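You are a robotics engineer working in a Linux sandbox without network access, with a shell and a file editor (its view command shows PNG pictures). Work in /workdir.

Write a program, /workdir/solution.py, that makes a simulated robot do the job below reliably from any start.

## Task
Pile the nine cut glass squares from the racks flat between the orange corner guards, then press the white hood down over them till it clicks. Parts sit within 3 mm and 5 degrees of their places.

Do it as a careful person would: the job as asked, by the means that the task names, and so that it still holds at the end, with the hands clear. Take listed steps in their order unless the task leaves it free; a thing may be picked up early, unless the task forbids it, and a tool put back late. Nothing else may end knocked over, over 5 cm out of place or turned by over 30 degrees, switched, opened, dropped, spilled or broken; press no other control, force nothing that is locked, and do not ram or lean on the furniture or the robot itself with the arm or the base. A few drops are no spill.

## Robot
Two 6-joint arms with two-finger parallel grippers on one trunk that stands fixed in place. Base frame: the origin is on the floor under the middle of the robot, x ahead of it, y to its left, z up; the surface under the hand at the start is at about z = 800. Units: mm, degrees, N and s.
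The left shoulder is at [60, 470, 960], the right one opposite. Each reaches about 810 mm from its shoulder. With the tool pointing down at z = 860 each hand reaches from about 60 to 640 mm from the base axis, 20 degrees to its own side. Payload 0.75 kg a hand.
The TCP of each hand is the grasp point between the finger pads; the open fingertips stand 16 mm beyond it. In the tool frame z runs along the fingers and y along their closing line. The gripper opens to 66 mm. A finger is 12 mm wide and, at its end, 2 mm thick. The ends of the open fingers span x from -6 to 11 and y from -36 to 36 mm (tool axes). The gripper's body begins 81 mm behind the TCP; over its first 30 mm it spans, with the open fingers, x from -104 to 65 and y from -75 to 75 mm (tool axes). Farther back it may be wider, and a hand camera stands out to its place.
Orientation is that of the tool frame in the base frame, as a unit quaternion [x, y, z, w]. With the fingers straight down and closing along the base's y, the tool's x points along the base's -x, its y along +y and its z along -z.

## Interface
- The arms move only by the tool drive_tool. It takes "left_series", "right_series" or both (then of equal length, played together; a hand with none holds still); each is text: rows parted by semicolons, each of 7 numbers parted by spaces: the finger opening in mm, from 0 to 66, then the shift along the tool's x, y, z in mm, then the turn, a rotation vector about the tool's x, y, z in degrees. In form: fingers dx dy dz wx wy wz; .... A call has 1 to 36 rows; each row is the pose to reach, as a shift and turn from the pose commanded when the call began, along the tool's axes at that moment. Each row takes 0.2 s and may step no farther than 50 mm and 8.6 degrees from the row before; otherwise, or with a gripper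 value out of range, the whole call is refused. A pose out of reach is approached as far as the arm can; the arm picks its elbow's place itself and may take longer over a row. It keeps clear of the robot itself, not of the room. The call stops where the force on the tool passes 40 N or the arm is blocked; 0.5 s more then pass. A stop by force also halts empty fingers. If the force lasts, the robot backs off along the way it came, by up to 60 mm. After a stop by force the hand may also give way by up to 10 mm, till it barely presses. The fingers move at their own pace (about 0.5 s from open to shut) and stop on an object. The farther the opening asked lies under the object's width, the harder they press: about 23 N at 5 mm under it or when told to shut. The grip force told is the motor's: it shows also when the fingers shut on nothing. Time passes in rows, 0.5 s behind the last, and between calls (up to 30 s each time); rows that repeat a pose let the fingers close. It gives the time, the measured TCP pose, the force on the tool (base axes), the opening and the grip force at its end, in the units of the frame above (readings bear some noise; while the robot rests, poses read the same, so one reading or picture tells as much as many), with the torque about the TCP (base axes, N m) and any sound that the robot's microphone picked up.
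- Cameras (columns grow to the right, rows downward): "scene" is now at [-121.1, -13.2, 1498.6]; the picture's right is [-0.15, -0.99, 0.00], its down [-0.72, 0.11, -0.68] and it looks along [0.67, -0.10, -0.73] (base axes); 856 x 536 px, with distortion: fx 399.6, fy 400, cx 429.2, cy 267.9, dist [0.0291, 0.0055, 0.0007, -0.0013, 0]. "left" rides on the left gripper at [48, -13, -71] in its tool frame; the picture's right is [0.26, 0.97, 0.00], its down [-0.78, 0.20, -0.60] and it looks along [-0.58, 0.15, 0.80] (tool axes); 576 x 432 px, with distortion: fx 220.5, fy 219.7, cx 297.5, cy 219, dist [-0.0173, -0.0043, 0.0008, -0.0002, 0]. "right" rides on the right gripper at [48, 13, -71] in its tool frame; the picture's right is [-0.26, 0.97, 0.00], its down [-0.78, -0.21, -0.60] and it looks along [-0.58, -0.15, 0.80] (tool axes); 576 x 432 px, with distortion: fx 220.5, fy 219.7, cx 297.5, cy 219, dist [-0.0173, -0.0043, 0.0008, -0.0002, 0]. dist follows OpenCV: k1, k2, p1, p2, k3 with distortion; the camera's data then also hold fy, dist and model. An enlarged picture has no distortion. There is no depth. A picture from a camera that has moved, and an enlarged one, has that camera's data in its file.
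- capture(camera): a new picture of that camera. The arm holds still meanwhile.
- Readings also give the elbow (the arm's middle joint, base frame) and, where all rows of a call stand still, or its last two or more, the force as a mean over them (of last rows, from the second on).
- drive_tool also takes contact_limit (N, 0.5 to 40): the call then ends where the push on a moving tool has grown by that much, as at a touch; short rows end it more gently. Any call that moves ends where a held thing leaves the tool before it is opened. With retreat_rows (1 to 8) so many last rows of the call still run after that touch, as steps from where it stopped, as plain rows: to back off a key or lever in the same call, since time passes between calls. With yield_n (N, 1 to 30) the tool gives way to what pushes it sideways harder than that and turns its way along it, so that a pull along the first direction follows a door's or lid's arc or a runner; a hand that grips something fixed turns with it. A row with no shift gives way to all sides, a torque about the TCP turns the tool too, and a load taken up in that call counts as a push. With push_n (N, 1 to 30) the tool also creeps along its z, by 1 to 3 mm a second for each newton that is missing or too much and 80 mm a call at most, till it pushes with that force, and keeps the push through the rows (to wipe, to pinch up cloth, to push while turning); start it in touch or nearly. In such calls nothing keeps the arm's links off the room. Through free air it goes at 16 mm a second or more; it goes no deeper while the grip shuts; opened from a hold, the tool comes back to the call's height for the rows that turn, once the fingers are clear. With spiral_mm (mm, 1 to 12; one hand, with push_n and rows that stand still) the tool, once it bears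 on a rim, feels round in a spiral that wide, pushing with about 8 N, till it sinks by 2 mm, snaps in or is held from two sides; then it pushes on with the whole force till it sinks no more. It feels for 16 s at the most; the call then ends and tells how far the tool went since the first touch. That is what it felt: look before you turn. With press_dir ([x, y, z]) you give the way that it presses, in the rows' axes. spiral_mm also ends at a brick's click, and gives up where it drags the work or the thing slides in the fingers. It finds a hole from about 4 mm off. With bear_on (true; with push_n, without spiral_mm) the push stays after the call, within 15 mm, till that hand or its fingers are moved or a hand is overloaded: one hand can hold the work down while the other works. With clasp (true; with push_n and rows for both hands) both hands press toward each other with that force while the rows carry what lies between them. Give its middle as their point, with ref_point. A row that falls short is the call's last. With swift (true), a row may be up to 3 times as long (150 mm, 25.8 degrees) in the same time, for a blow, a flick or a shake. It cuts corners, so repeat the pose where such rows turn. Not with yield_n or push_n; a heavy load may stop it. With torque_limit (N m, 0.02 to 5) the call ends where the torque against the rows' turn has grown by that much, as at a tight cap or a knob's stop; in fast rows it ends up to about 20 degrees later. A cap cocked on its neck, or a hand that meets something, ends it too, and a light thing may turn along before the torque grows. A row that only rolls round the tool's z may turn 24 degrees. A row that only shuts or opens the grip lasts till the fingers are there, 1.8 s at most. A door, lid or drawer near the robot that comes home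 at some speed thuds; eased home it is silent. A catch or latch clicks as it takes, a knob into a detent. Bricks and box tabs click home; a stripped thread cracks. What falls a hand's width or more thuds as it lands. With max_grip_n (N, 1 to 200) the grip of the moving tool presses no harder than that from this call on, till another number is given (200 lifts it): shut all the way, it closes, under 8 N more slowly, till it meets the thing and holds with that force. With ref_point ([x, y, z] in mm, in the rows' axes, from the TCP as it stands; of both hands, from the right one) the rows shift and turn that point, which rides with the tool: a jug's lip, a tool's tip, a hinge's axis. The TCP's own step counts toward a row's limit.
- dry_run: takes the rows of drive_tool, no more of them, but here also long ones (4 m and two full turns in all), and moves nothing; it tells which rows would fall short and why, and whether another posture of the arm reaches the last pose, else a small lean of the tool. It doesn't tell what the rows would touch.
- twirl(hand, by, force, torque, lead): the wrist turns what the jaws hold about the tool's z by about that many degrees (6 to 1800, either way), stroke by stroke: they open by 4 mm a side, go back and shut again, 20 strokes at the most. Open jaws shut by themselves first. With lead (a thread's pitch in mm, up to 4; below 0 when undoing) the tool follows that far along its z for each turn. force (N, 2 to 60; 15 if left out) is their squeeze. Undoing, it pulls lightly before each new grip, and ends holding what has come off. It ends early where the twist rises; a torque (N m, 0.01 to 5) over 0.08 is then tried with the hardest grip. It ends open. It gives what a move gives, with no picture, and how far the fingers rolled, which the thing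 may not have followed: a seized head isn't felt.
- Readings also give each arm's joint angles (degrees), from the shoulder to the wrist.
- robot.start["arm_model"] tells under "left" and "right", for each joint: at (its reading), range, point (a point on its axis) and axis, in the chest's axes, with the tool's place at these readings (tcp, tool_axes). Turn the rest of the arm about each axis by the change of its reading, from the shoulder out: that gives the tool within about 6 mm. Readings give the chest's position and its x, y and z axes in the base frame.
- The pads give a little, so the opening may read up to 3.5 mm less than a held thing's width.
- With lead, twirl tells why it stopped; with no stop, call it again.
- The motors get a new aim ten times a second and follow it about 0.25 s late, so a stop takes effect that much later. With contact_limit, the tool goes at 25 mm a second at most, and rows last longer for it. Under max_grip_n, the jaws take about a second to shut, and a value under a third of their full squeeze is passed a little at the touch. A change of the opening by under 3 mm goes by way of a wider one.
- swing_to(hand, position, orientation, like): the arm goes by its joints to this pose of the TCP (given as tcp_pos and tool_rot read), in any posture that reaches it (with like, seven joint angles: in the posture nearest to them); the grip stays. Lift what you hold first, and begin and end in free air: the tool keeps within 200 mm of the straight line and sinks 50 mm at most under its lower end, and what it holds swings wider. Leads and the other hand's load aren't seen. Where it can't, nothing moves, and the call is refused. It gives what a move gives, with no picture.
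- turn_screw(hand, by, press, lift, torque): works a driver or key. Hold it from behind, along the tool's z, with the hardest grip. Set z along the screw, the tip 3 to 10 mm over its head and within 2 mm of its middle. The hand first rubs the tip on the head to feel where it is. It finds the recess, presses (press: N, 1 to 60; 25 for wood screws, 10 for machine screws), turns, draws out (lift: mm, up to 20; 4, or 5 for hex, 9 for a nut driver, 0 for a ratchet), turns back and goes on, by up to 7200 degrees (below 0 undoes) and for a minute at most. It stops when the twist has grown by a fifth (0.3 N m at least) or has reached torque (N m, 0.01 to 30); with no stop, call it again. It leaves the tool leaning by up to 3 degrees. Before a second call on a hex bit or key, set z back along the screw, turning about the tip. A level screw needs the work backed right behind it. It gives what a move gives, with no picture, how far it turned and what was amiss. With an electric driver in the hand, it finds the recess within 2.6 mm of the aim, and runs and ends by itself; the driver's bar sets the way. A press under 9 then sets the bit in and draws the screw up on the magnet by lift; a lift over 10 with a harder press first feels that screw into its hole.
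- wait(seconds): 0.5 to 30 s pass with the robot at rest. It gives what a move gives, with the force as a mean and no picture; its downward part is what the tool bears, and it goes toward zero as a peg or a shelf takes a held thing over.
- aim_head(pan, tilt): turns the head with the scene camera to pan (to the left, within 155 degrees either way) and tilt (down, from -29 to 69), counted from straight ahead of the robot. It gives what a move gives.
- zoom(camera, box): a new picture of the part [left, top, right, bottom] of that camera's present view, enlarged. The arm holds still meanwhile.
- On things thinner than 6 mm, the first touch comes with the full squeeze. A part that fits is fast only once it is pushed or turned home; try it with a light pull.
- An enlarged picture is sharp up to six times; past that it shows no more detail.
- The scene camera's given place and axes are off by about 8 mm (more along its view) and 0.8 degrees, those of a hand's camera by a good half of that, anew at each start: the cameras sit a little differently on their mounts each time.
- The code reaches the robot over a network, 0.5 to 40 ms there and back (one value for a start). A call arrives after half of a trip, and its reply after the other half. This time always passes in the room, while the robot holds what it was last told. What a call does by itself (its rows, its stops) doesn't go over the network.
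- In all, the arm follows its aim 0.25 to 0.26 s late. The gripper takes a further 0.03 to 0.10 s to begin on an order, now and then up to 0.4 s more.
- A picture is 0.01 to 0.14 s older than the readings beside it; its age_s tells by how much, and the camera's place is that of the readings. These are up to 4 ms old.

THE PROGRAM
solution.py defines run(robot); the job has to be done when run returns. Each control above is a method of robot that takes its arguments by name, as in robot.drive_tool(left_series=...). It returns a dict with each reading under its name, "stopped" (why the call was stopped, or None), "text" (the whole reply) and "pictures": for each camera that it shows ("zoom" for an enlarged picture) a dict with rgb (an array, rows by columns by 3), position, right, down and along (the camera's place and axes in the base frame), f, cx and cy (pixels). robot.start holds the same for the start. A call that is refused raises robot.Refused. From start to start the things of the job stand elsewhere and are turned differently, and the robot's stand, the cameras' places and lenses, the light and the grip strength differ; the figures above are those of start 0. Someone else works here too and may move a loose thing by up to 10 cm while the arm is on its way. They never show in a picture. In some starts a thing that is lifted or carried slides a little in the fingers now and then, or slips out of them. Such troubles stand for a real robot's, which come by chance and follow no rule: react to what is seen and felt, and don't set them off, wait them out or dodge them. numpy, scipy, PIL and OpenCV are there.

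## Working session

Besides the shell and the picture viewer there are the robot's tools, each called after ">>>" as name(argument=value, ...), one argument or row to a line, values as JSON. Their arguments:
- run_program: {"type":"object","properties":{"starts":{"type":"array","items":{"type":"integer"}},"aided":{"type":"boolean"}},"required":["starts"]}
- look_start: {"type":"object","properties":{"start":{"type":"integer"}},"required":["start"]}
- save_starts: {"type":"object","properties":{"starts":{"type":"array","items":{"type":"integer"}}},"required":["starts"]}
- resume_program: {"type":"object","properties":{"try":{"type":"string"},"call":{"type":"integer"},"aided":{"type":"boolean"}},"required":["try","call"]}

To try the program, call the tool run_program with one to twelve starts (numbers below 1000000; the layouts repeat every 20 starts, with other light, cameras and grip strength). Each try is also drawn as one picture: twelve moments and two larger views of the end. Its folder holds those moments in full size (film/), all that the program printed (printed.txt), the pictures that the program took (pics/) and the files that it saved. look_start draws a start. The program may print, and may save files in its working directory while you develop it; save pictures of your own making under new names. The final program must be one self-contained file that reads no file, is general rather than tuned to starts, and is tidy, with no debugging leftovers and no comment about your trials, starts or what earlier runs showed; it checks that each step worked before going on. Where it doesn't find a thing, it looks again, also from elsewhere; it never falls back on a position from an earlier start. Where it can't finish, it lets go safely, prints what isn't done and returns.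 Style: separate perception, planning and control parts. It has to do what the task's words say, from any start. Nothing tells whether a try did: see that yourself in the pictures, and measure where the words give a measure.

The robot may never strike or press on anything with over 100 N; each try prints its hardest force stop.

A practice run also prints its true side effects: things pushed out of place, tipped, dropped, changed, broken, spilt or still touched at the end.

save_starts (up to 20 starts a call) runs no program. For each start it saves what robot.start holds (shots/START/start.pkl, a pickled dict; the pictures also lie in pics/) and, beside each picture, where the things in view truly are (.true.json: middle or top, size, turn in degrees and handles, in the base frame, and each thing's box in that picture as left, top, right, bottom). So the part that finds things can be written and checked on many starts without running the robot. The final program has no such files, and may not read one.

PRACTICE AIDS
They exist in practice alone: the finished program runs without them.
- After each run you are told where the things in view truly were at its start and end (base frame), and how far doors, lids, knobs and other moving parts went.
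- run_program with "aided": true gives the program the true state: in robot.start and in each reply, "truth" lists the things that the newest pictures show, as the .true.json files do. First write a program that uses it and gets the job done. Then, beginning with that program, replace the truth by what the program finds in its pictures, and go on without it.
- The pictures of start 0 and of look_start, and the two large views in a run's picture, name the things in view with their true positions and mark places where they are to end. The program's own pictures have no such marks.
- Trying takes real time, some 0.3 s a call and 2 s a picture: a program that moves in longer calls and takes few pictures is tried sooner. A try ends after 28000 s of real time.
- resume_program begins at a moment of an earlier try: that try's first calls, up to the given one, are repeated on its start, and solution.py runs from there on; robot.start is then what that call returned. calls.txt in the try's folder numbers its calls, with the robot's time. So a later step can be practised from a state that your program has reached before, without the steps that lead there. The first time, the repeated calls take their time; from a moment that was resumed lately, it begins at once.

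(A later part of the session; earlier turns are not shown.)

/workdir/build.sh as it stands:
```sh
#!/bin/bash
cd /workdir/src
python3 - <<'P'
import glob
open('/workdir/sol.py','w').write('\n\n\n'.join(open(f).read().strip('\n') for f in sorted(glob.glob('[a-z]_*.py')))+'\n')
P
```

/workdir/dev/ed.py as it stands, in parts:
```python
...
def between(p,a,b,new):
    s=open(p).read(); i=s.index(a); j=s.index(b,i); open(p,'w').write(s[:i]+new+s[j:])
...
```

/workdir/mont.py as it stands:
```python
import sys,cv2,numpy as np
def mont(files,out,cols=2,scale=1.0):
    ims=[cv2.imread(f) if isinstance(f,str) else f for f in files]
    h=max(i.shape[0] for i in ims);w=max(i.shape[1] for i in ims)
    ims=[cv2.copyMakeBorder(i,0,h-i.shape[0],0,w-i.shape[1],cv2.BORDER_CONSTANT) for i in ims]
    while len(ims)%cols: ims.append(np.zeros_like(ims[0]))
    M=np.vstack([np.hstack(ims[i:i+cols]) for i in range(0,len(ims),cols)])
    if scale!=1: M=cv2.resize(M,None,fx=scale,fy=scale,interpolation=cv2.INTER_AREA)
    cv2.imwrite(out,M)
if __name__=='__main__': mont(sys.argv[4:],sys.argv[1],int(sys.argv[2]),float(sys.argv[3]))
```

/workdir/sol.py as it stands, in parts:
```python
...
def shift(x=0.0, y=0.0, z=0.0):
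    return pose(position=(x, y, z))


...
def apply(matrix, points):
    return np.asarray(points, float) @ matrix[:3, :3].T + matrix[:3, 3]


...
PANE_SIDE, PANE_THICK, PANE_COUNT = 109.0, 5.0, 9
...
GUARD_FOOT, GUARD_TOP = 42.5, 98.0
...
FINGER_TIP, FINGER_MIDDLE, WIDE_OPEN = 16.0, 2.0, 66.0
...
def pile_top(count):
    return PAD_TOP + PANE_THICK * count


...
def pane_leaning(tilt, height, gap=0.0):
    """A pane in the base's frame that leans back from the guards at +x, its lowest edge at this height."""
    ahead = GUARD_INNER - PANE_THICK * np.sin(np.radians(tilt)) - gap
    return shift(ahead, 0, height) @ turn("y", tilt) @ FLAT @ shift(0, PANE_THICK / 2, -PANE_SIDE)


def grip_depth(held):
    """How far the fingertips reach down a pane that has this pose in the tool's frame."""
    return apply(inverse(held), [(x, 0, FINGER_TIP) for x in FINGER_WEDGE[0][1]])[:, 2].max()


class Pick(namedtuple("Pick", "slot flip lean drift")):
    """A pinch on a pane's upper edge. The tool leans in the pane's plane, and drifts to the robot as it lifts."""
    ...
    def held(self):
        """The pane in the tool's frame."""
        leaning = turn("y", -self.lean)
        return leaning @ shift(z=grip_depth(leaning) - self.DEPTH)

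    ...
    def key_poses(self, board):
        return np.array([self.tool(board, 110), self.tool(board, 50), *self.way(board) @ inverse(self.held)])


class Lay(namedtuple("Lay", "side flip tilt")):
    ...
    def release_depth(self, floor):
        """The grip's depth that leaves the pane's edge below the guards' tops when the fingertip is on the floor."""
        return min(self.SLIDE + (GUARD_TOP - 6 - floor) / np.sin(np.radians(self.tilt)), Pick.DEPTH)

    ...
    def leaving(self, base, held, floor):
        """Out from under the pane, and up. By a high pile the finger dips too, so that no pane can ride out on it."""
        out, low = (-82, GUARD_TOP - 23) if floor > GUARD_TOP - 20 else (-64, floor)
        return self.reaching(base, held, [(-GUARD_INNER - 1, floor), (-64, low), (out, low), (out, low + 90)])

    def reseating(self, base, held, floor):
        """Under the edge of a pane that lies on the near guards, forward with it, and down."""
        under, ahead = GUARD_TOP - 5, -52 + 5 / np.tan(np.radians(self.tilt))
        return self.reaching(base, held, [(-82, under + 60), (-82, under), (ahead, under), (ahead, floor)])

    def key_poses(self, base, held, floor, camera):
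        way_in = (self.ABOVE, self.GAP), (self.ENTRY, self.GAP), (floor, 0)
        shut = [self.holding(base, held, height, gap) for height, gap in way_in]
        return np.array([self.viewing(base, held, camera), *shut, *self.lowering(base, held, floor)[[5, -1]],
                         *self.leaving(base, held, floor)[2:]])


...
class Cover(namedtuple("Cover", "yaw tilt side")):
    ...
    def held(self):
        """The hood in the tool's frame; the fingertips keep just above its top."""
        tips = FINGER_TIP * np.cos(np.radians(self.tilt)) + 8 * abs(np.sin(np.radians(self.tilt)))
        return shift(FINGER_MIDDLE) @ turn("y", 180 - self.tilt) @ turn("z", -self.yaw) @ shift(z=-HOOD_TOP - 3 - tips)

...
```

```bash
cd /workdir && cat src/b_perception.py | sed -n 1,330p
```

```text
# =============================================================================
# Perception
# =============================================================================

# How the inside of an edge differs from its outside.
ORANGE, GREEN, PALE, ANY = range(4)

Part = namedtuple("Part", "solid cue creases keep", defaults=(False, None))
Model = namedtuple("Model", "parts opaque pivot may_lean", defaults=((), None, False))
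Edges = namedtuple("Edges", "point along outward cue part")


class Fit(namedtuple("Fit", "pose step doubt found sought")):
    """A model's pose in the camera's frame; found and sought count the edge points of each part."""

    @property
    def support(self):
        return self.found.sum() / max(self.sought.sum(), 1)

    @property
    def clear(self):
        """Whether the picture shows the thing beyond doubt."""
        return self.found.sum() >= 0.54 * self.sought.sum() + 10

    @property
    def contrary(self):
        """Whether the thing's place is in view and the thing is not there."""
        return self.support < 0.35 and self.sought.sum() >= 20


def tones(rgb):
    """Layers of redness, lightness and orange; the last makes up for glare, which bleaches orange."""
    red, green, blue = cv2.split(cv2.GaussianBlur(rgb, (0, 0), 0.6))
    ramp = lambda value, low, high: np.clip((value - low) / (high - low), 0, 1)
    glare = ramp(red, 230, 250) * ramp(green, 130, 230) * ramp(red - blue, 30, 70)
    return np.dstack([(red - green) / (red + green + 16),
                      0.4 * np.log(cv2.GaussianBlur(rgb.min(axis=2), (0, 0), 0.6) + 25),
                      1.5 * (red - green) / (np.maximum(red - blue, 0) + 200) + 0.3 * glare])


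class Picture:
    """A camera's picture with its lens, and a mask of what is in the way."""

    def __init__(self, shot):
        self.rgb = np.asarray(shot["rgb"], np.float32)
        self.size = np.array(self.rgb.shape[1::-1])
        self.focal = np.array([shot["f"], shot.get("fy", shot["f"])], float)
        self.centre = np.array([shot["cx"], shot["cy"]], float)
        self.dist = np.array(shot.get("dist", np.zeros(5)), float)
        axes = np.column_stack([shot["right"], shot["down"], shot["along"]])
        self.pose = pose(Rotation.from_matrix(axes).as_matrix(), shot["position"])
        self.clear = np.ones(self.rgb.shape[:2], np.uint8)
        self.tone = tones(self.rgb)
        self._slopes = {}

    def project(self, points):
        """Pixels of points given in the camera's frame."""
        depth = np.maximum(points[..., 2], 5.0)
        x, y = points[..., 0] / depth, points[..., 1] / depth
        if self.dist.any():
            k1, k2, p1, p2, k3 = self.dist
            r2 = np.minimum(x * x + y * y, 4.0)
            radial = 1 + r2 * (k1 + r2 * (k2 + r2 * k3))
            x, y = (x * radial + 2 * p1 * x * y + p2 * (r2 + 2 * x * x),
                    y * radial + p1 * (r2 + 2 * y * y) + 2 * p2 * x * y)
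        return np.stack([x, y], axis=-1) * self.focal + self.centre

    def cover(self, solids, placed, margin=3):
        """Mask out these bodies; placed is their pose in the camera's frame."""
        for solid in solids:
            ends = apply(placed, solid.corners[solid.edges[:, :2]])
            points = np.linspace(ends[:, 0], ends[:, 1], 8).reshape(-1, 3)
            points = points[points[:, 2] > 6]
            if len(points) > 2:
                outline = cv2.convexHull(np.clip(self.project(points), -2e4, 2e4).astype(np.int32))
                cv2.fillConvexPoly(self.clear, outline, 0)
                cv2.polylines(self.clear, [outline], True, 0, 2 * margin)
        self._slopes.clear()

    def lookup(self, layer, pixels):
        """A layer's values at these pixels, and zero outside the picture."""
        x, y = np.rint(pixels[..., 0]).astype(int), np.rint(pixels[..., 1]).astype(int)
        inside = (x > 1) & (x < self.size[0] - 2) & (y > 1) & (y < self.size[1] - 2)
        values = layer[np.where(inside, y, 0), np.where(inside, x, 0)]
        return values * (inside if values.ndim == inside.ndim else inside[..., None])

    def slopes(self, blur):
        """The steps in each tone along x and y, at this blur."""
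        if blur not in self._slopes:
            tone = cv2.GaussianBlur(self.tone, (0, 0), blur)
            steps = np.dstack([np.gradient(tone, axis=1), np.gradient(tone, axis=0)])
            self._slopes[blur] = steps * (2.5 * blur * self.clear[..., None]).astype(np.float32)
        return self._slopes[blur]


def edge_strength(steps, cue):
    """How well outward steps in the tones agree with each edge's cue."""
    red, light, orange = np.moveaxis(steps, -1, 0)
    return np.select([cue == ORANGE, cue == GREEN, cue == PALE], [-orange, red, -light], np.hypot(red, light))


def model_edges(model, picture, placed, spacing):
    """Points on the model's edges that show when it has this pose in the camera's frame."""
    eye = inverse(placed)[:3, 3]
    pixel = lambda points: np.linalg.norm(points - eye, axis=-1) / picture.focal[0]
    found = []
    for index, part in enumerate(model.parts):
        ends = part.solid.seen_edges(eye, part.creases)
        seen = picture.project(apply(placed, ends))
        length = np.minimum(np.linalg.norm(seen[:, 1] - seen[:, 0], axis=1), 900)
        count = np.where(length > 3.5, np.maximum((length - 3) // spacing, 1), 0).astype(int)
        which = np.repeat(np.arange(len(ends)), count)
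        share = (np.arange(count.sum()) - np.repeat(np.cumsum(count) - count, count) + 1) / (count[which] + 1)
        a, b = ends[which, 0], ends[which, 1]
        weight = share * pixel(a) / (share * pixel(a) + (1 - share) * pixel(b))
        point = a + (b - a) * weight[:, None]
        outward = unit(np.cross(b - a, point - eye))
        outward *= np.sign(np.sum(outward * (point - part.solid.corners.mean(axis=0)), axis=1))[:, None]
        keep = np.ones(len(point), bool) if part.keep is None else part.keep(point)
        found.append([v[keep] for v in (point, unit(b - a), outward, np.full(len(point), part.cue),
                                        np.full(len(point), index))])
    edges = Edges(*map(np.concatenate, zip(*found)))
    beside = edges.point + edges.outward * (2.0 * pixel(edges.point))[:, None]
    keep = np.ones(len(beside), bool)
    for part in model.parts:
        if part.cue in (ORANGE, GREEN):
            keep &= ~((edges.cue == part.cue) & part.solid.meets(eye, beside, 9.0))
    for solid in model.opaque:
        keep &= ~solid.meets(eye, edges.point, 0.999)
    return Edges(*(values[keep] for values in edges))


def edge_pixels(edges, picture, placed):
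    """Where the edges lie in the picture, and their outward normals there."""
    at, ahead, out = (picture.project(apply(placed, edges.point + 0.1 * way))
                      for way in (0, edges.along, edges.outward))
    normal = unit(ahead - at)[:, ::-1] * (1, -1)
    return at, normal * np.sign(np.sum(normal * (out - at), axis=1))[:, None]


def measure_edges(picture, at, normal, cue, reach):
    """For each edge point, the way along its normal to the likeliest edge, and that edge's strength."""
    way = np.arange(-reach - 1.5, reach + 1.6, 0.5)
    profile = 0
    for aside in (-1, 0, 1):
        grid = (at + aside * normal[:, ::-1] * (1, -1))[:, None] + normal[:, None] * way[:, None]
        profile = profile + cv2.remap(picture.tone, grid.astype(np.float32), None, cv2.INTER_LINEAR,
                                      borderMode=cv2.BORDER_REPLICATE) / 3
    strength = edge_strength(profile[:, 4:] - profile[:, :-4], cue[:, None])
    before, middle, after, way = strength[:, :-2], strength[:, 1:-1], strength[:, 2:], way[3:-3]
    peaks = np.where((middle >= before) & (middle > after), np.maximum(middle, 0), 0)
    best = np.argmax(np.sqrt(peaks) / (1 + (way / reach) ** 2), axis=1)
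    before, middle, after, peak = (v[np.arange(len(at)), best] for v in (before, middle, after, peaks))
    nudge = np.clip(0.5 * (before - after) / np.minimum(before - 2 * middle + after, -1e-6), -0.5, 0.5)
    return way[best] + 0.5 * nudge, peak


class Search:
    """Finds a model in a picture, near the pose in the camera's frame at which it is expected.

    The model is moved by a step of six numbers about its middle; doubt is the covariance of that step.
    """

    FAINT, PIXEL_NOISE, MODEL_ERROR = 0.025, 2.0, 0.7

    def __init__(self, picture, model, expected, doubt):
        self.picture, self.model = picture, model
        self.outer, self.inner = expected @ middle_of(model), inverse(middle_of(model))
        self.doubt, self.prior = doubt, np.linalg.inv(doubt)

    def placed(self, step):
        return self.outer @ from_step(step) @ self.inner

    def surprise(self, steps):
        return np.sum(steps @ self.prior * steps, axis=-1)

    def sample(self):
        """A few of the model's edge points, and their normals in the picture."""
        edges = model_edges(self.model, self.picture, self.placed(np.zeros(6)), 4)
        at, normal = edge_pixels(edges, self.picture, self.placed(np.zeros(6)))
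        near = np.flatnonzero(np.all((at > -60) & (at < self.picture.size + 60), axis=1))
        chosen = near[np.linspace(0, len(near) - 1, min(len(near), 140)).astype(int)]
        return Edges(*(values[chosen] for values in edges)), normal[chosen]

    def rate(self, steps, edges, normal, blur):
        """The mean edge strength under the model for many steps, in blocks that need little memory."""
        blocks = np.array_split(steps, len(steps) // 400 + 1)
        return np.concatenate([self.rate_block(block, edges, normal, blur) for block in blocks])

    def rate_block(self, steps, edges, normal, blur):
        turns = Rotation.from_rotvec(steps[:, 3:], degrees=True).as_matrix()
        points = apply(self.inner, edges.point) @ turns.transpose(0, 2, 1) + steps[:, None, :3]
        slopes = self.picture.lookup(self.picture.slopes(blur), self.picture.project(apply(self.outer, points)))
        outward = slopes[..., :3] * normal[:, :1] + slopes[..., 3:] * normal[:, 1:]
        strength = np.maximum(edge_strength(outward, edges.cue), 0)
        return np.mean(strength / (strength + 0.12), axis=1) * (1 - 0.003 * self.surprise(steps))

    def candidates(self, count):
        """Likely steps, by a random search from coarse to fine."""
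        edges, normal = self.sample()
        if len(normal) < 8:
            return []
        random = np.random.default_rng(0)
        draw = lambda *shape: random.normal(size=(*shape, 6)) @ np.linalg.cholesky(self.doubt).T
        steps = 1.3 * draw(1500 * count)
        steps = steps[np.argsort(-self.rate(steps, edges, normal, 4.0))[:4 * count]]
        for blur, scale in ((4.0, 0.4), (2.5, 0.25), (2.5, 0.15), (1.5, 0.08)):
            trials = steps[:, None] + scale * draw(len(steps), 80)
            trials[:, 0] = steps
            rating = self.rate(trials.reshape(-1, 6), edges, normal, blur).reshape(len(steps), -1)
            steps = trials[np.arange(len(steps)), rating.argmax(axis=1)]
        return steps[np.argsort(-rating.max(axis=1))[:count]]

    def refine(self, step, reaches=(8, 6, 4, 3, 3)):
        """Robust least squares on the edges near the model's."""
        picture, parts = self.picture, len(self.model.parts)
        for reach in reaches:
            edges = model_edges(self.model, picture, self.placed(step), 4)
            at, normal = edge_pixels(edges, picture, self.placed(step))
            shown = picture.lookup(picture.clear, at) > 0
            if shown.sum() < 8:
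                return Fit(self.placed(step), step, self.doubt, np.zeros(parts, int), np.zeros(parts, int))
            edges, at, normal = Edges(*(values[shown] for values in edges)), at[shown], normal[shown]
            offset, strength = measure_edges(picture, at, normal, edges.cue, reach)
            moves = np.column_stack([
                np.sum((picture.project(apply(self.placed(step + 0.01 * axis), edges.point)) - at) * normal, axis=1)
                for axis in np.eye(6)]) / 0.01
            trust = np.where(strength > self.FAINT, strength / (strength + 0.06), 0) / self.PIXEL_NOISE ** 2
            change = np.zeros(6)
            depth = apply(self.placed(step), edges.point)[:, 2].mean()
            near = np.clip(self.MODEL_ERROR * picture.focal[0] / depth, 1.2, 2.0)
            for scale in np.linspace(reach, max(reach / 4, near), 6):
                weight = trust / (1 + ((offset - moves @ change) / scale) ** 2) ** 2
                normal_matrix = moves.T @ (moves * weight[:, None]) + self.prior
                change = np.linalg.solve(normal_matrix, moves.T @ (weight * offset) - self.prior @ step)
            step = step + change
        agree = (trust > 0) & (np.abs(offset - moves @ change) < near)
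        return Fit(self.placed(step), step, np.linalg.inv(normal_matrix),
                   np.bincount(edges.part[agree], minlength=parts), np.bincount(edges.part, minlength=parts))

    def best(self, tries):
        fits = [self.refine(step) for step in [np.zeros(6), *(self.candidates(tries) if tries else [])]]
        return max(fits, key=lambda fit: fit.found.sum() * fit.support - self.surprise(fit.step))


def middle_of(model):
    """The point about which a model is turned: its pivot if it has one."""
    middles = [part.solid.corners.mean(axis=0) for part in model.parts]
    return shift(*(np.mean(middles, axis=0) if model.pivot is None else model.pivot))


def tries_for(doubt):
    """The wider the doubt about a place, the more guesses are followed up."""
    return int(np.clip(np.sqrt(np.trace(doubt[:3, :3])) / 3, 1, 8))


def spread(*deviations):
    """The covariance of independent errors."""
    return np.diag(np.square(np.hstack(deviations), dtype=float))


def adrift(far, angle, may_lean=False):
    """The doubt about a thing that may have shifted and turned on the board, and perhaps leans over its edge."""
    return spread(far, far, [3.0 if may_lean else 0.01] * 3, angle)


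# ---- Models of the things ----------------------------------------------------

def guard_legs():
    section = [(GUARD_INNER, GUARD_FOOT), (GUARD_OUTER, GUARD_FOOT), (GUARD_OUTER, GUARD_TOP),
               (GUARD_OUTER - 0.8, GUARD_TOP), (GUARD_INNER, GUARD_TOP - 6.5)]
    return [Solid(apply(turn("z", angle), [(x, side * y, z) for x, z in section for y in (GUARD_END, x)]))
            for angle in (0, 90, 180, 270) for side in (1, -1)]


def pile_top(count):
    return PAD_TOP + PANE_THICK * count


def base_model(count):
    """The guards, with so many panes between them."""
    pile = box(both(GUARD_INNER - 0.7), both(GUARD_INNER - 0.7), (0, pile_top(count)))
    return Model([Part(leg, ORANGE) for leg in guard_legs()], [pile])


def pile_model(count, eye):
    """The top of so many panes in the base's frame: its far edges, and the near ones above the dark edge faces."""
    half = PANE_SIDE / 2
    face = lambda sunk: box(both(half), both(half), pile_top(count) - sunk + np.array(both(0.01)))
    facing = lambda p: np.sum(np.trunc(p / (half - 0.01))[:, :2] * unit(eye - p)[:, :2], axis=1)
    return Model([Part(face(ARRIS / 2), GREEN, False, lambda p: facing(p) < -0.1),
                  Part(face(2 * ARRIS), PALE, False, lambda p: facing(p) > 0.3)], guard_legs())


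def finger_wedge(side, opening):
    return Solid([(x, side * (opening / 2 + y), z) for z, xs, ys in FINGER_WEDGE for x in xs for y in ys])


def finger_bodies(side, opening):
    """One whole finger with its slide, as convex pieces in the tool's frame."""
    return [Solid([(x, side * (opening / 2 + y), z) for z, xs, ys in sections for x in xs for y in ys])
            for sections in (FINGER_WEDGE, FINGER_ROOT)]


def finger_model(opening):
    return Model([Part(finger_wedge(side, opening), ANY, True, lambda p: p[:, 2] > -24) for side in (-1, 1)])


def pane_body():
    half = np.array([PANE_SIDE, PANE_THICK, PANE_SIDE]) / 2
    return Solid([sign * (half - ARRIS * (1 - face)) + (0, 0, PANE_SIDE / 2)
                  for sign in itertools.product((-1, 1), repeat=3) for face in np.eye(3)])


def pane_strip(placed):
    """A pane's green upper edge face."""
    return box(both(PANE_SIDE / 2 - ARRIS / 2), both(PANE_THICK / 2 - ARRIS), (-0.01, 0)).moved(placed)


def pane_in_slot(slot):
    return shift(*slot, PANE_TOP) @ turn("y", 90) @ FLAT


def pane_model(held, opening, showing=PANE_SIDE):
    """A pane that lies at about this pose between the fingers, and shows so far down from its upper edge."""
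    fingers = [body.moved(inverse(held)) for side in (-1, 1) for body in finger_bodies(side, opening)]
    at_ends = lambda p: np.abs(p[:, 0]) > PANE_SIDE / 2 - ARRIS - 0.01
    in_view = lambda p: (at_ends(p) | (p[:, 2] > 1)) & (p[:, 2] < showing + 0.1)
    parts = [Part(pane_strip(np.eye(4)), GREEN, False, lambda p: ~at_ends(p)), Part(pane_body(), ANY, False, in_view)]
    return Model(parts, fingers, apply(inverse(held), (FINGER_MIDDLE, 0, FINGER_TIP / 2)))
```

```bash
cd /workdir && sed -n 330,560p src/b_perception.py; ls runs/046_start629 runs/046_start629/pics | head -120 | tr '\n' ' '; cat dev/util.py; cat dev/t36.py | head -30; cat dev/t42.py | head -20
```

```text
    return Model(parts, fingers, apply(inverse(held), (FINGER_MIDDLE, 0, FINGER_TIP / 2)))


def pane_rims(slots):
    """The upper edges and the ends of the panes in these slots, in the board's frame."""
    half, thick = PANE_SIDE / 2, both(PANE_THICK / 2)
    rims = [box((x - 0.5, x + 0.5), thick, (0, PANE_TOP - RACK_TOP)) for x in both(half)]
    rims.append(box(both(half), thick, (0, 1)))
    return [rim.moved(pane_in_slot(slot)) for slot in slots for rim in rims]


def rack_model(slots):
    """The upper edges of the panes in these slots, in the board's frame."""
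    return Model([Part(pane_strip(pane_in_slot(slot)), GREEN) for slot in slots])


def hood_body():
    return box(both(HOOD_HALF), both(HOOD_HALF), (0, HOOD_TOP))


def hood_model():
    body = hood_body()
    knob = Solid([(KNOB_RADIUS * np.cos(a), KNOB_RADIUS * np.sin(a), z)
                  for a in np.arange(8) * np.pi / 4 for z in (HOOD_TOP, KNOB_TOP)])
    face = [(HOOD_HALF + d, y, z) for d in (0.01, 0.02) for y in both(HOOD_HALF - 1) for z in STRIPE]
    along = lambda p: np.abs(p[:, 2] - np.mean(STRIPE)) > 0.49 * (STRIPE[1] - STRIPE[0])
    stripes = [Part(Solid(apply(turn("z", angle), face)), ORANGE, False, along) for angle in (0, 90, 180, 270)]
    return Model([Part(body, ANY, True, lambda p: p[:, 2] > 1), *stripes], [body, knob], may_lean=True)


# The doubts about a load's pose: in a firm grip, after a slide straight down, and after any slide.
PANE_GRIP = spread(0.7, 0.2, 0.3, 1, 0.3, 0.4), spread(1.5, 0.2, 7, 1, 0.7, 0.4), spread(14, 0.2, 8, 1, 10, 0.4)
HOOD_GRIP = spread(2, 2, 2, 2, 2, 2), spread(4, 4, 7, 2, 2, 4), spread(9, 9, 6, 9, 9, 12)
KNOCK = spread(0, 0.5, 0.4, 4, 5, 0.5)      # what a knock on one corner adds to a pane's


# ---- Keeping track -----------------------------------------------------------

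class Belief:
    """A Kalman filter over named groups of numbers: the robot's errors and the places of the things."""

    def __init__(self):
        self.values, self.doubt, self.groups = np.zeros(0), np.zeros((0, 0)), {}

    def __getitem__(self, name):
        return self.values[self.groups[name]]

    def put(self, name, values, doubt):
        """Begin a group, or begin it anew."""
        if name not in self.groups:
            self.groups[name] = slice(len(self.values), len(self.values) + len(values))
            self.values, self.doubt = np.pad(self.values, (0, len(values))), np.pad(self.doubt, (0, len(values)))
        group = self.groups[name]
        self.doubt[group, :] = self.doubt[:, group] = 0
        self.values[group], self.doubt[group, group] = values, doubt

    def loosen(self, name, doubt):
        self.doubt[self.groups[name], self.groups[name]] += doubt

    def place(self, name):
        """The pose of a thing that stands on the board."""
        return shift(z=self["level"][0]) @ from_step(self[name])

    def observe(self, picture, model, expect, slop):
        """Fit a model where expect() puts it in the camera's frame, and learn from the fit if it is clear."""
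        middle = middle_of(model)
        back, slopes = inverse(expect() @ middle), []
        for nudge in 0.01 * np.eye(len(self.values)):
            self.values += nudge
            slopes.append(to_step(back @ expect() @ middle) / 0.01)
            self.values -= nudge
        slopes = np.transpose(slopes)
        doubt = slopes @ self.doubt @ slopes.T + slop
        fit = Search(picture, model, expect(), doubt).best(tries_for(doubt))
        if fit.clear:
            gain = self.doubt @ slopes.T @ np.linalg.inv(doubt)
            self.values += gain @ fit.step
            self.doubt -= gain @ (doubt - fit.doubt) @ gain.T
        return fit


class Camera:
    """Takes pictures, and finds things in them."""

    SLOP = spread(0.5, 0.5, 0.7, 0.25, 0.25, 0.2)

    def __init__(self, robot, belief, name, mount_doubt):
        self.robot, self.belief, self.name = robot, belief, name
        self.whole = Picture(robot.start["pictures"][name])
        belief.put((name, "mount"), np.zeros(6), mount_doubt)

    def pose(self, picture):
        """Where the camera truly was."""
        return picture.pose @ from_step(self.belief[self.name, "mount"])

    def capture(self):
        self.whole = Picture(self.robot.capture(camera=self.name)["pictures"][self.name])
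        return self.whole

    def zoom(self, points, pad=0.08):
        """An enlarged picture of these points; the camera must stand as for the last capture."""
        size = self.whole.size
        pixels = np.clip(self.whole.project(apply(inverse(self.pose(self.whole)), points)), 0, size)
        low, high = pixels.min(axis=0), pixels.max(axis=0)
        part = size * np.clip(np.max((high - low) / size) * (1 + 2 * pad), 1 / 6, 1)
        corner = np.clip((low + high - part) / 2, 0, size - part)
        window = [int(round(value)) for value in (*corner, *(corner + part))]
        return Picture(self.robot.zoom(camera=self.name, box=window)["pictures"]["zoom"])

    def sight(self, picture, name, model):
        """Find a thing near its believed place, and update the belief."""
        expect = lambda: inverse(self.pose(picture)) @ self.belief.place(name)
        return self.belief.observe(picture, model, expect, self.SLOP)

    def find(self, picture, model, expected, doubt, tries=3):
        """The fit of a model near a pose, with its pose in the robot's frame."""
        fit = Search(picture, model, inverse(self.pose(picture)) @ expected, doubt).best(tries)
        return fit._replace(pose=self.pose(picture) @ fit.pose)


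class SceneCamera(Camera):
    def __init__(self, robot, belief):
        super().__init__(robot, belief, "scene", spread(7, 7, 12, 0.8, 0.8, 0.8))

    def aim(self, pan, tilt):
        self.robot.aim_head(pan=pan, tilt=tilt)
        self.capture()

    def hide(self, picture, *groups):
        """Mask bodies; each group is some bodies and their pose in the robot's frame."""
        for solids, placed in groups:
            picture.cover(solids, inverse(self.pose(picture)) @ placed, 6)
        return picture

    def scan(self, picture, name, model, centre, xs, ys, yaws):
        """Seek a thing at any of these offsets and turns from a pose; tell whether it was found."""
        steps = np.array([(x, y, 0) for x in xs for y in ys], float)
        guesses = []
        for yaw in yaws:
            search = Search(picture, model, inverse(self.pose(picture)) @ centre @ turn("z", yaw), 1e12 * np.eye(6))
            rating = search.rate(np.pad(apply(turn("z", -yaw), steps), ((0, 0), (0, 3))), *search.sample(), 4.0)
            guesses += [(rating[k], *steps[k, :2], yaw) for k in np.argsort(-rating)[:20]]
        taken, fits, doubt = [], [], adrift(8, 3, model.may_lean) + spread(0, 0, 8, 1, 1, 0)
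        for _, x, y, yaw in sorted(guesses, reverse=True):
            if len(taken) < 8 and all(np.hypot(x - a, y - b) > 20 or abs(yaw - c) > 3 for a, b, c in taken):
                taken.append((x, y, yaw))
                fits.append(self.find(picture, model, centre @ shift(x, y) @ turn("z", yaw), doubt, 1))
        best = max(fits, key=lambda fit: fit.found.sum() * fit.support)
        return best.clear and self.adopt(picture, name, model, best).clear

    def adopt(self, picture, name, model, fit):
        """Believe a thing on the board's level, in the line of sight of this fit."""
        middle = middle_of(model)[:3, 3]
        eye, seen = self.pose(picture)[:3, 3], apply(fit.pose, middle)
        seen = eye + (seen - eye) * (self.belief["level"][0] + middle[2] - eye[2]) / (seen[2] - eye[2])
        spin = to_step(fit.pose)[3:] * (model.may_lean, model.may_lean, 1)
        x, y, _ = seen - apply(from_step((0, 0, 0, *spin)), middle)
        self.belief.put(name, (x, y, 0, *spin), adrift(20, 3, model.may_lean))
        return self.sight(picture, name, model)


class HandCamera(Camera):
    """A gripper's camera. Its true place on the gripper is found from how the fingers show in it."""

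    def __init__(self, robot, belief, hand):
        super().__init__(robot, belief, hand, spread(4, 4, 5, 0.45, 0.45, 0.45))
        self.kinematics = Kinematics(robot.start, hand)
        self.given = inverse(tool_reading(robot.start, hand)) @ self.whole.pose
        belief.put((hand, "joints"), np.zeros(6), spread(1.5, 1.2, 1.2, 3.0, 2.5, 2.5))

    @property
    def mount(self):
        return self.given @ from_step(self.belief[self.name, "mount"])

    def tool(self, picture):
        joints = self.kinematics.solve(picture.pose @ inverse(self.given))
        return self.kinematics.tool(joints + self.belief[self.name, "joints"])

    def pose(self, picture):
        return self.tool(picture) @ self.mount

    def calibrate(self, shots):
        """Learn the camera's place from pictures of the fingers, each with the jaws' opening. Tell whether they showed.

        One picture can be fitted in several ways; only the true place suits the others as well.
        """
        searches = [Search(picture, finger_model(opening), inverse(self.given), spread(5, 5, 5, 0.3, 0.3, 0.3))
                    for picture, opening in shots]
        grid = itertools.product(*(np.linspace(-12, 12, count) for count in (7, 7, 5)), [0], [0], [0])
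        guesses = sorted((searches[0].refine(np.array(step)) for step in grid), key=lambda fit: -fit.support)
        best = max(guesses[:40], key=lambda fit: sum(search.refine(fit.step, (3, 3)).support for search in searches))
        self.belief.put((self.name, "mount"), np.r_[inverse(best.pose @ self.given)[:3, 3], 0, 0, 0],
                        spread(1.5, 1.5, 1.5, 0.45, 0.45, 0.45))
        fits = [self.belief.observe(picture, finger_model(opening), lambda: inverse(self.mount),
                                    spread(0.3, 0.3, 0.4, 0.2, 0.2, 0.2)) for picture, opening in shots]
        return all(fit.clear for fit in fits)

    def hide(self, picture, opening, solids=()):
        """Mask the fingers, and these bodies in the tool's frame."""
        fingers = [body for side in (-1, 1) for body in finger_bodies(side, opening)]
        picture.cover(fingers + list(solids), inverse(self.mount))
        return picture

    def sight(self, picture, name, model):
        self.belief.loosen((self.name, "joints"), spread([0.04] * 6))
        return super().sight(picture, name, model)

    def find_held(self, picture, model, expected, doubt):
        """The fit of something between the fingers, with its pose in the tool's frame."""
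        fit = Search(picture, model, inverse(self.mount) @ expected, doubt).best(tries_for(doubt))
        return fit._replace(pose=self.mount @ fit.pose)

    def follow_load(self, picture, model, gripped, doubts):
        """The fit of a load near the pose it was gripped in, and whether it has slid."""
        firm, *slid = (self.find_held(picture, model, gripped, doubt) for doubt in doubts)
        fit = firm
        for other, margin in zip(slid, (0.0, 0.1)):
            if other.support >= fit.support + margin and np.greater(gap(other.pose, fit.pose), (3.5, 2.5)).any():
                fit = other
        return fit, fit is not firm


def outline(placed, half, top):
    """The corners of an upright square thing."""
    return apply(placed, box(both(half), both(half), (0, top)).corners)
runs/046_start629: calls.txt film film.png fits.pkl log.txt moves.pkl o005_finger.jpg o010_finger.jpg o013_rack.jpg o014_base.jpg o015_hood.jpg o017_rack.jpg o019_rack.jpg o024_pane.jpg o026_pane.jpg o029_pane.jpg o030_base.jpg o033_base.jpg o033_pane.jpg o035_pane.jpg o037_pane.jpg o041_base.jpg o041_pane.jpg o047_pane.jpg o055_base.jpg o055_pile.jpg o057_base.jpg o057_pile.jpg o060_base.jpg o070_base.jpg o070_pile.jpg o074_rack.jpg o075_base.jpg o076_hood.jpg o077_base.jpg o077_pile.jpg o078_base.jpg o078_pile.jpg o081_base.jpg o091_base.jpg o091_pile.jpg o095_rack.jpg o096_base.jpg o097_hood.jpg o098_base.jpg o098_pile.jpg o099_base.jpg o099_pile.jpg o102_base.jpg o111_base.jpg o111_pile.jpg o115_rack.jpg o116_base.jpg o117_hood.jpg o118_base.jpg o118_pile.jpg o119_base.jpg o119_pile.jpg o123_rack.jpg o124_base.jpg o125_hood.jpg o126_base.jpg o126_pile.jpg o127_base.jpg o127_pile.jpg o131_rack.jpg o132_base.jpg o133_hood.jpg o134_base.jpg o134_pile.jpg o135_base.jpg o135_pile.jpg o139_rack.jpg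 o140_base.jpg o141_hood.jpg o142_base.jpg o142_pile.jpg o143_base.jpg o143_pile.jpg pics printed.txt solution.py state_015_take_pane.pkl state_027_lay_pane.pkl state_054_check_pile.pkl state_076_check_pile.pkl state_097_check_pile.pkl state_117_check_pile.pkl state_125_check_pile.pkl state_133_check_pile.pkl state_141_check_pile.pkl  runs/046_start629/pics: 000_left.json 000_left.png 000_right.json 000_right.png 000_scene.json 000_scene.png 003_left.json 003_left.png 005_left.json 005_left.png 009_right.json 009_right.png 011_right.json 011_right.png 014_scene.json 014_scene.png 015_zoom.json 015_zoom.png 016_zoom.json 016_zoom.png 017_zoom.json 017_zoom.png 021_left.json 021_left.png 023_left.json 023_left.png import sys,json,pickle,glob,time,os
sys.path.insert(0,'/workdir')
import sol
from sol import *
def heading(m): return np.degrees(np.arctan2(m[1,0],m[0,0]))
from mont import mont
np.set_printoptions(precision=2,suppress=True,linewidth=170)
def load(f):
    d=json.load(open(f.replace('.png','.json'))); d['rgb']=cv2.imread(f)[:,:,::-1].copy(); return Picture(d)
def start(s): return pickle.load(open(f'/workdir/shots/{s}/start.pkl','rb'))
def layout(s):
    T={}
    for c in ['scene','left','right']:
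        for t in json.load(open(f'/workdir/shots/{s%20}/pics/000_{c}.true.json'))['things']: T[(t['name'],tuple(t['centre']))]=t
    return list(T.values())
def tpose(s,name):
    t=[t for t in layout(s) if name in t['name']][0]
    return shift(*t['centre'][:2],809)@turn('z',t['yaw'])
def draw(S,fit,scale=1,im=None):
    e=model_edges(S.model,S.picture,S.placed(fit.step),4); at,n=edge_pixels(e,S.picture,S.placed(fit.step)); k=S.picture.lookup(S.picture.clear,at)>0; S.last=None
    if k.sum():
        off,st=measure_edges(S.picture,at[k],n[k],e.cue[k],2.5); S.last=e,at[k],n[k],off,(st>S.FAINT)&(abs(off)<1.8),None
    if im is None:
        im=S.picture.rgb[:,:,::-1].astype(np.uint8).copy(); im[S.picture.clear==0]=(im[S.picture.clear==0]*.6+np.array([60,0,0])).astype(np.uint8)
        im=cv2.resize(im,None,fx=scale,fy=scale,interpolation=cv2.INTER_CUBIC)
    if S.last:
        e,at,n,off,ag,w=S.last
        for p,a in zip(at,ag): cv2.circle(im,tuple(np.rint(((p+.5)*scale-.5)*8).astype(int)),8,(0,255,0) if a else (255,0,255),-1,cv2.LINE_AA,3)
    return im
MOUNT={h:pose(Rotation.from_matrix(np.array([[g*.2588,.9659,0],[-.78,g*.205,-.6],[-.58,g*.15,.8]]).T).as_matrix(),[48,-g*13,-71]) for h,g in(('left',1),('right',-1))}
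MOUNT={'left':from_step([48.1,-12.8,-71,-31.2,-23.97,72.42]),'right':from_step([48.1,12.8,-71,-25.7,-33.36,100.79])}
_m={}
def mount(s,h):
    if (s,h) not in _m:
        f=Search(Picture(start(s)['pictures'][h]),finger_model(66),inverse(MOUNT[h]),spread(4,3,5,.4,.4,.4)).best(4); _m[s,h]=inverse(f.pose)
    return _m[s,h]
def tune(items,names,steps,rounds=3):
    # items: list of (Search, fit, model factory)
    def cost():
        c=0
        for it in items:
            S,f,mk=it; S.model=mk(); g=S.refine(f.step,(3,2.5)); e,at,n,off,ag,w=S.last
            c+=np.mean(np.minimum(off**2,1.5**2))
        return c/len(items)
    def get(n): return eval('sol.'+n)
    def put(n,v):
        if '[' in n:
            b=n.split('[')[0]; L=list(getattr(sol,b)); L[int(n[-2])]=v; setattr(sol,b,tuple(L))
        else: setattr(sol,n,v)
    for r in range(rounds):
        for n,st in zip(names,steps):
            v=get(n); xs=np.array([-2,-1,0,1,2])*st; cs=[]
            for x in xs: put(n,v+x); cs.append(cost())
            a,b,c=np.polyfit(xs,cs,2); put(n,v+(np.clip(-b/2/a,xs[0],xs[-1]) if a>0 else xs[np.argmin(cs)]))
        for it in items: it[0].model=it[2](); it[1]=it[0].refine(it[1].step)
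        print({n:round(float(get(n)),2) for n in names},round(cost(),3),np.array([it[1].support for it in items]))
def troom(s):
    b=tpose(s,'board')@turn('z',90); P=np.array([t['centre'][:2] for t in layout(s) if t['name']=='cut glass square'])
    L=apply(inverse(b),np.c_[P,np.zeros(len(P))])[:,:2]; S=np.array(RACKS['left']+RACKS['right'])
    d=np.mean([l-S[np.argmin(np.linalg.norm(S-l,axis=1))] for l in L],axis=0)
    B=Belief(); B.put('level',[809],spread(1))
    for n,p in(('board',b@shift(*d)),('base',tpose(s,'base')),('hood',tpose(s,'hood'))): B.put(n,(p[0,3],p[1,3],0,0,0,heading(p)),adrift(1,1))
    return Room(B)
def over(p,model,placed,scale=1,im=None):
    S=Search(p,model,placed,spread([1e-3]*6)); return draw(S,Fit(0,np.zeros(6),0,0,0),scale,im)
def hand(f,s,h,op,cover=True):
    p=load(f); M=mount(s,h); tool=p.pose@inverse(MOUNT[h]); p.pose=tool@M
    if cover:
        for side in(-1,1): p.cover(finger_bodies(side,op),inverse(M))
    return p,tool
from util import *
def picmap(R):
    calls=[l.split() for l in open(R+'calls.txt')]
    shots=[(int(c[0]),c[3]) for c in calls if len(c)>3 and c[3] in('capture','zoom')]
    files=[f for f in sorted(glob.glob(R+'pics/*.png')) if '/000_' not in f]
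    return shots,files
def piles(pattern='03[1-9]*'):
    for R in sorted(glob.glob('/workdir/runs/%s/'%pattern)):
        if not os.path.exists(R+'fits.pkl'): continue
        shots,files=picmap(R)
        if len(shots)!=len(files): print(R,len(shots),len(files)); continue
        M=dict(zip([s[0] for s in shots],files))
        for f in pickle.load(open(R+'fits.pkl','rb')):
            if f['name']=='pile' and f['n'] in M:
                p=load(M[f['n']])
                if abs(p.focal[0]-f['f'])>.1: print('mismatch',R,f['n']); continue
                p.clear=np.unpackbits(f['clear'])[:p.clear.size].reshape(p.clear.shape)
                yield R.split('/')[-2],f,p
if __name__=='__main__':
    n=0
    for r,f,p in piles(): n+=1
    print(n)
from t36 import *
def pic(run,n):
    R='/workdir/runs/%s/'%run; shots,files=picmap(R); return dict(zip([s[0] for s in shots],files))[n]
if __name__=='__main__':
  ims=[]
  for run,n,(x,y) in(('039_start335',249,(210,50)),('039_start335',234,(180,50)),('039_start411',253,(210,50)),('039_start404',110,(20,50))):
    p=load(pic(run,n)); im=p.rgb[y:y+200,x:x+150,::-1].astype(np.uint8); t=np.clip(128+600*p.tone[y:y+200,x:x+150,0],0,255).astype(np.uint8)
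    ims.append(np.vstack([cv2.resize(a,None,fx=2.5,fy=2.5,interpolation=cv2.INTER_CUBIC) for a in(im,np.dstack([t]*3))]))
  cv2.imwrite('/workdir/pics/m.png',np.hstack(ims))
```

```bash
cd /workdir && python3 mont.py pics/m.png 2 1.0 runs/046_start629/o055_pile.jpg runs/046_start629/o060_base.jpg runs/046_start629/o047_pane.jpg runs/046_start629/o070_pile.jpg; cat runs/046_start629/printed.txt | head -30
```

```text
57 reseating
70 Setback: the last pane does not lie flat.
78 reseating
91 Setback: the last pane does not lie flat.
99 reseating
111 Setback: the last pane does not lie flat.
119 Setback: the last pane does not lie flat.
127 Setback: the last pane does not lie flat.
135 Setback: the last pane does not lie flat.
143 Setback: the last pane does not lie flat.
144 Not done: piling 9 of the 9 panes, and pressing the hood home.
```

View /workdir/pics/m.png

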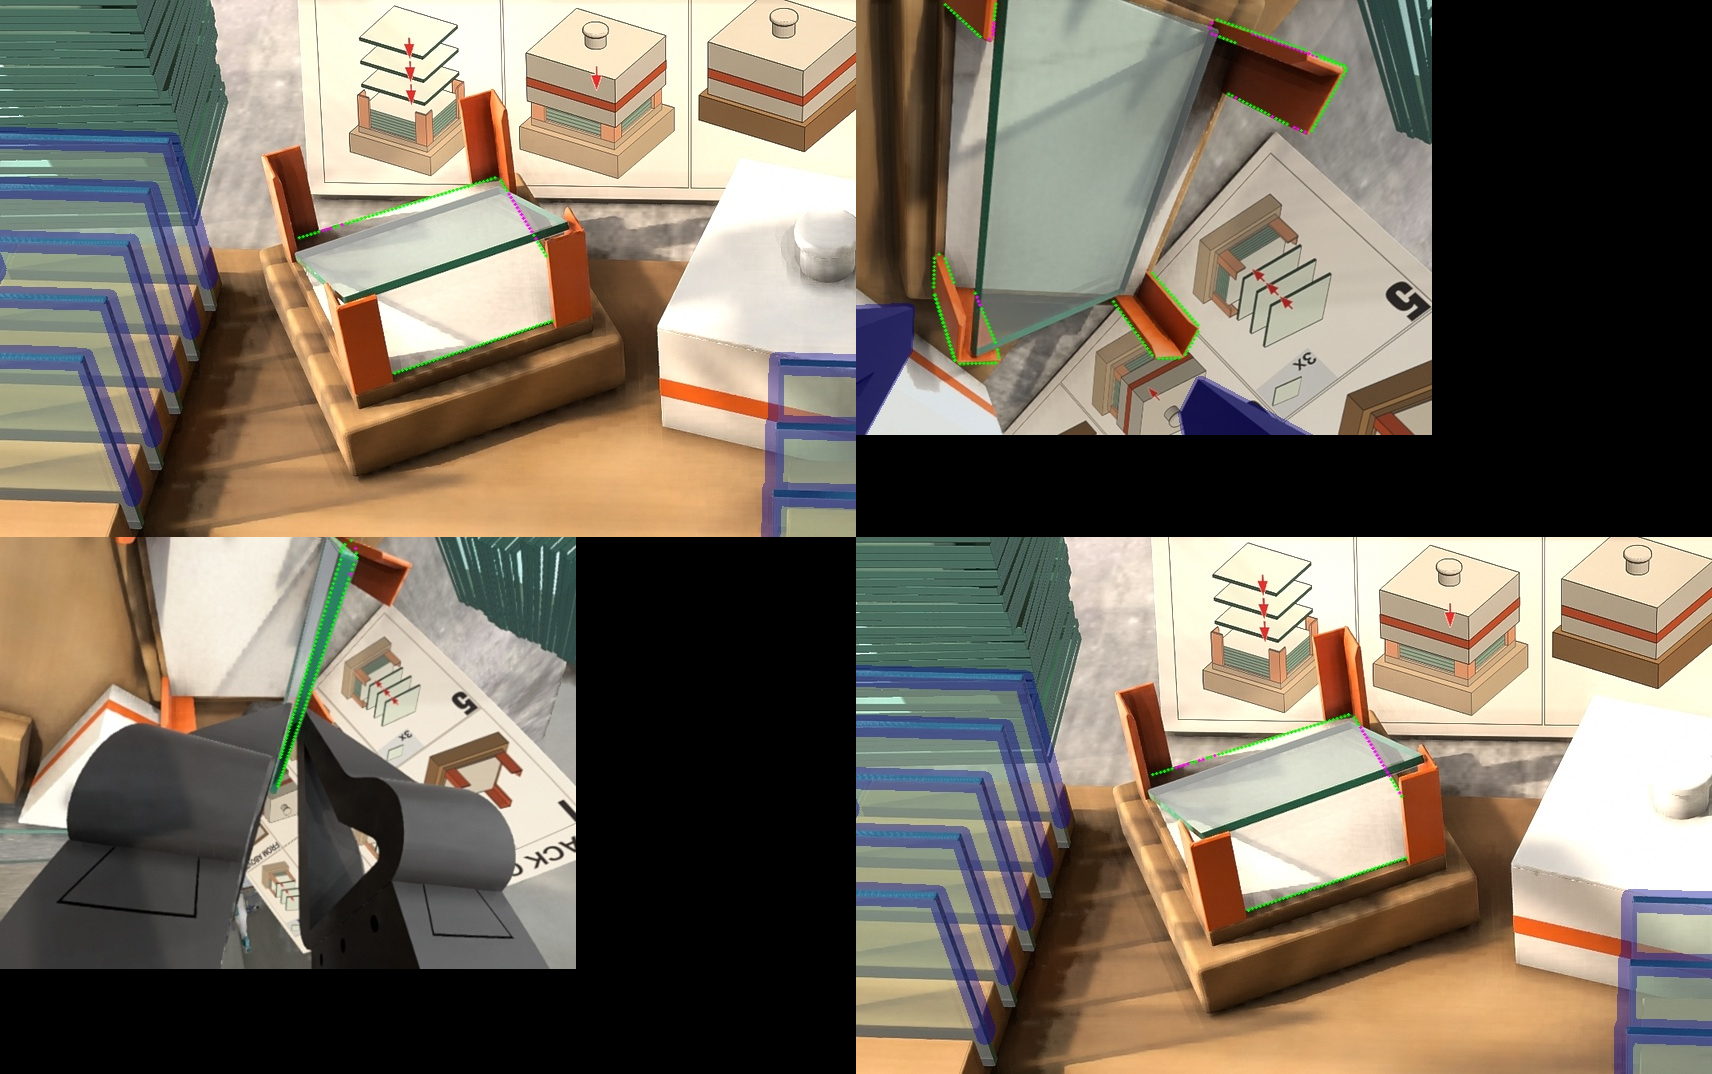

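```bash
cd /workdir && cp -r src dev/src_046 && cp sol.py dev/sol_046.py && cd dev && python3 - <<'P'
from ed import *
between(C,'    def lowering(self, base, held, floor):','    def leaving(self','''    def arc(self, held, floor):
        """The fingertip's places as the pane's near edge comes down on the finger, till the tip is on the floor.

        On a high pile the finger also pushes the pane up to the far guards, or it would land on the near ones.
        """
        tilt = np.radians(self.tilt)
        to_tip = max(grip_depth(held) - self.SLIDE, 4) * np.array([np.cos(tilt), -np.sin(tilt)])
        opened = tilt - np.arcsin((WIDE_OPEN - PANE_THICK) / 2 / PANE_SIDE)
        angles = np.linspace(opened, np.arcsin(-to_tip[1] / PANE_SIDE), 12)
        gaps = np.linspace(2, np.interp(GUARD_TOP - floor, (13, 33), (-2, 2)), len(angles))
        edges = [apply(pane_leaning(angle, floor, gap), (0, -PANE_THICK / 2, 0))[::2]
                 for angle, gap in zip(np.degrees(angles), gaps)]
        return edges + to_tip

    def lowering(self, base, held, floor):
        return self.reaching(base, held, self.arc(held, floor))

''')
between(C,'    def reseating(self, base, held, floor):','    def key_poses(self, base, held, floor, camera)','''    def reseating(self, base, held, floor):
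        """Under the edge of a pane that is propped on the near guards, forward till the far ones square it, and down."""
        under, arc = max(GUARD_TOP - 13, floor + 8), self.arc(held, floor)
        ahead = np.interp(under, *arc[::-1, ::-1].T) + np.interp(GUARD_TOP - floor, (13, 53), (-1, 10))
        return self.reaching(base, held, [(-82, under + 60), (-82, under), (ahead, under), *arc[arc[:, 1] < under - 3]])

''')
P
cd .. && cat dev/ed.py && ./build.sh && sed -n '/def arc/,/def key_poses/p' src/c_planning.py && OMP_NUM_THREADS=1 python3 - <<'P'
from sol import *
np.set_printoptions(precision=1,suppress=True,linewidth=200)
class L(Lay):
    def reaching(self,base,held,places): return np.array(places)
for tilt in (26,32,45,60,72):
  for n in (0,4,8):
    lay=L(0,0,tilt); floor=pile_top(n); held=Pick((0,0),0,0,0).held; held=held@shift(z=-(lay.release_depth(floor)-20))
    print(tilt,floor,round(grip_depth(held),1),lay.reseating(0,held,floor)[2:].ravel())
P
cat dev/faults2.py; grep -n "" runs/046_start629/calls.txt | sed -n 50,60p | cut -c1-150
```

```text
def edit(p,*pairs):
    s=open(p).read()
    for a,b in pairs:
        assert s.count(a)==1,(p,a,s.count(a)); s=s.replace(a,b)
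    open(p,'w').write(s)
def between(p,a,b,new):
    s=open(p).read(); i=s.index(a); j=s.index(b,i); open(p,'w').write(s[:i]+new+s[j:])
A,B,C,D=('/workdir/src/'+n for n in('a_geometry.py','b_perception.py','c_planning.py','d_control.py'))
    def arc(self, held, floor):
        """The fingertip's places as the pane's near edge comes down on the finger, till the tip is on the floor.

        On a high pile the finger also pushes the pane up to the far guards, or it would land on the near ones.
        """
        tilt = np.radians(self.tilt)
        to_tip = max(grip_depth(held) - self.SLIDE, 4) * np.array([np.cos(tilt), -np.sin(tilt)])
        opened = tilt - np.arcsin((WIDE_OPEN - PANE_THICK) / 2 / PANE_SIDE)
        angles = np.linspace(opened, np.arcsin(-to_tip[1] / PANE_SIDE), 12)
        gaps = np.linspace(2, np.interp(GUARD_TOP - floor, (13, 33), (-2, 2)), len(angles))
        edges = [apply(pane_leaning(angle, floor, gap), (0, -PANE_THICK / 2, 0))[::2]
                 for angle, gap in zip(np.degrees(angles), gaps)]
        return edges + to_tip

    def lowering(self, base, held, floor):
        return self.reaching(base, held, self.arc(held, floor))

    def leaving(self, base, held, floor):
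        """Out from under the pane, and up. By a high pile the finger dips too, so that no pane can ride out on it."""
        out, low = (-82, GUARD_TOP - 23) if floor > GUARD_TOP - 20 else (-64, floor)
        return self.reaching(base, held, [(-GUARD_INNER - 1, floor), (-64, low), (out, low), (out, low + 90)])

    def reseating(self, base, held, floor):
        """Under the edge of a pane that is propped on the near guards, forward till the far ones square it, and down."""
        under, arc = max(GUARD_TOP - 13, floor + 8), self.arc(held, floor)
        ahead = np.interp(under, *arc[::-1, ::-1].T) + np.interp(GUARD_TOP - floor, (13, 53), (-1, 10))
        return self.reaching(base, held, [(-82, under + 60), (-82, under), (ahead, under), *arc[arc[:, 1] < under - 3]])

    def key_poses(self, base, held, floor, camera):
26 45.0 20.0 [-30.8  85.  -40.8  56.9 -40.9  55.8 -41.   54.7 -41.1  53.7 -41.2  52.6 -41.3  51.5 -41.4  50.4 -41.5  49.3 -41.5  48.3 -41.6  47.2 -41.6  46.1 -41.6  45. ]
26 65.0 20.0 [-36.3  85.  -40.8  76.9 -40.9  75.8 -41.   74.7 -41.1  73.7 -41.2  72.6 -41.3  71.5 -41.4  70.4 -41.5  69.3 -41.5  68.3 -41.6  67.2 -41.6  66.1 -41.6  65. ]
26 85.0 20.0 [-40.9  93.  -38.9  89.3 -38.6  88.3 -38.3  87.2 -38.   86.1 -37.6  85. ]
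32 45.0 20.0 [-29.5  85.  -39.5  66.6 -40.   64.7 -40.4  62.8 -40.7  60.8 -41.1  58.9 -41.4  56.9 -41.6  54.9 -41.8  53.  -42.   51.  -42.2  49.  -42.3  47.  -42.4  45. ]
32 65.0 20.0 [-35.4  85.  -40.7  80.8 -41.1  78.9 -41.4  76.9 -41.6  74.9 -41.8  73.  -42.   71.  -42.2  69.  -42.3  67.  -42.4  65. ]
32 85.0 18.2 [-41.8  93.  -40.5  89.2 -40.2  87.1 -39.9  85. ]
45 45.0 20.0 [-24.2  85.  -36.6  79.7 -38.1  76.  -39.3  72.3 -40.5  68.5 -41.5  64.6 -42.4  60.8 -43.1  56.9 -43.7  52.9 -44.1  49.  -44.4  45. ]
45 65.0 20.0 [-36.9  85.  -42.4  80.8 -43.1  76.9 -43.7  72.9 -44.1  69.  -44.4  65. ]
45 85.0 14.9 [-45.3  93.  -44.3  89.3 -44.1  85. ]
60 45.0 20.0 [-26.1  85.  -37.9  81.5 -40.4  75.7 -42.5  69.8 -44.2  63.7 -45.6  57.6 -46.7  51.3 -47.3  45. ]
60 65.0 20.0 [-39.4  85.  -45.6  77.6 -46.7  71.3 -47.3  65. ]
60 85.0 13.1 [-48.   93.  -47.1  85. ]
72 45.0 20.0 [-28.4  85.  -42.2  76.9 -45.1  69.2 -47.4  61.3 -49.1  53.2 -50.1  45. ]
72 65.0 20.0 [-41.8  85.  -47.4  81.3 -49.1  73.2 -50.1  65. ]
72 85.0 12.4 [-49.7  93.  -48.8  85. ]
import sys; sys.path.insert(0,'/workdir/dev')
from wrap import *
_hold=Lay.holding
def holding(s,base,held,height,gap):
    b=[6,-6,4,-4,5,-5,3,-3,5,0][JOB[0].room.piled] if JOB[0] and JOB[0].arm.load else 0
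    return shift(*b*(base@turn('z',s.side))[:3,1])@_hold(s,base,held,height,gap)
Lay.holding=holding
def run(robot): go(robot)
50:50 98.4 s drive_tool
51:51 101.4 s drive_tool
52:52 104.3 s drive_tool
53:53 106.5 s drive_tool
54:54 110.1 s drive_tool
55:55 110.1 s zoom
56:56 116.0 s drive_tool
57:57 116.0 s zoom
58:58 122.3 s drive_tool
59:59 122.3 s capture
60:60 122.4 s zoom
```

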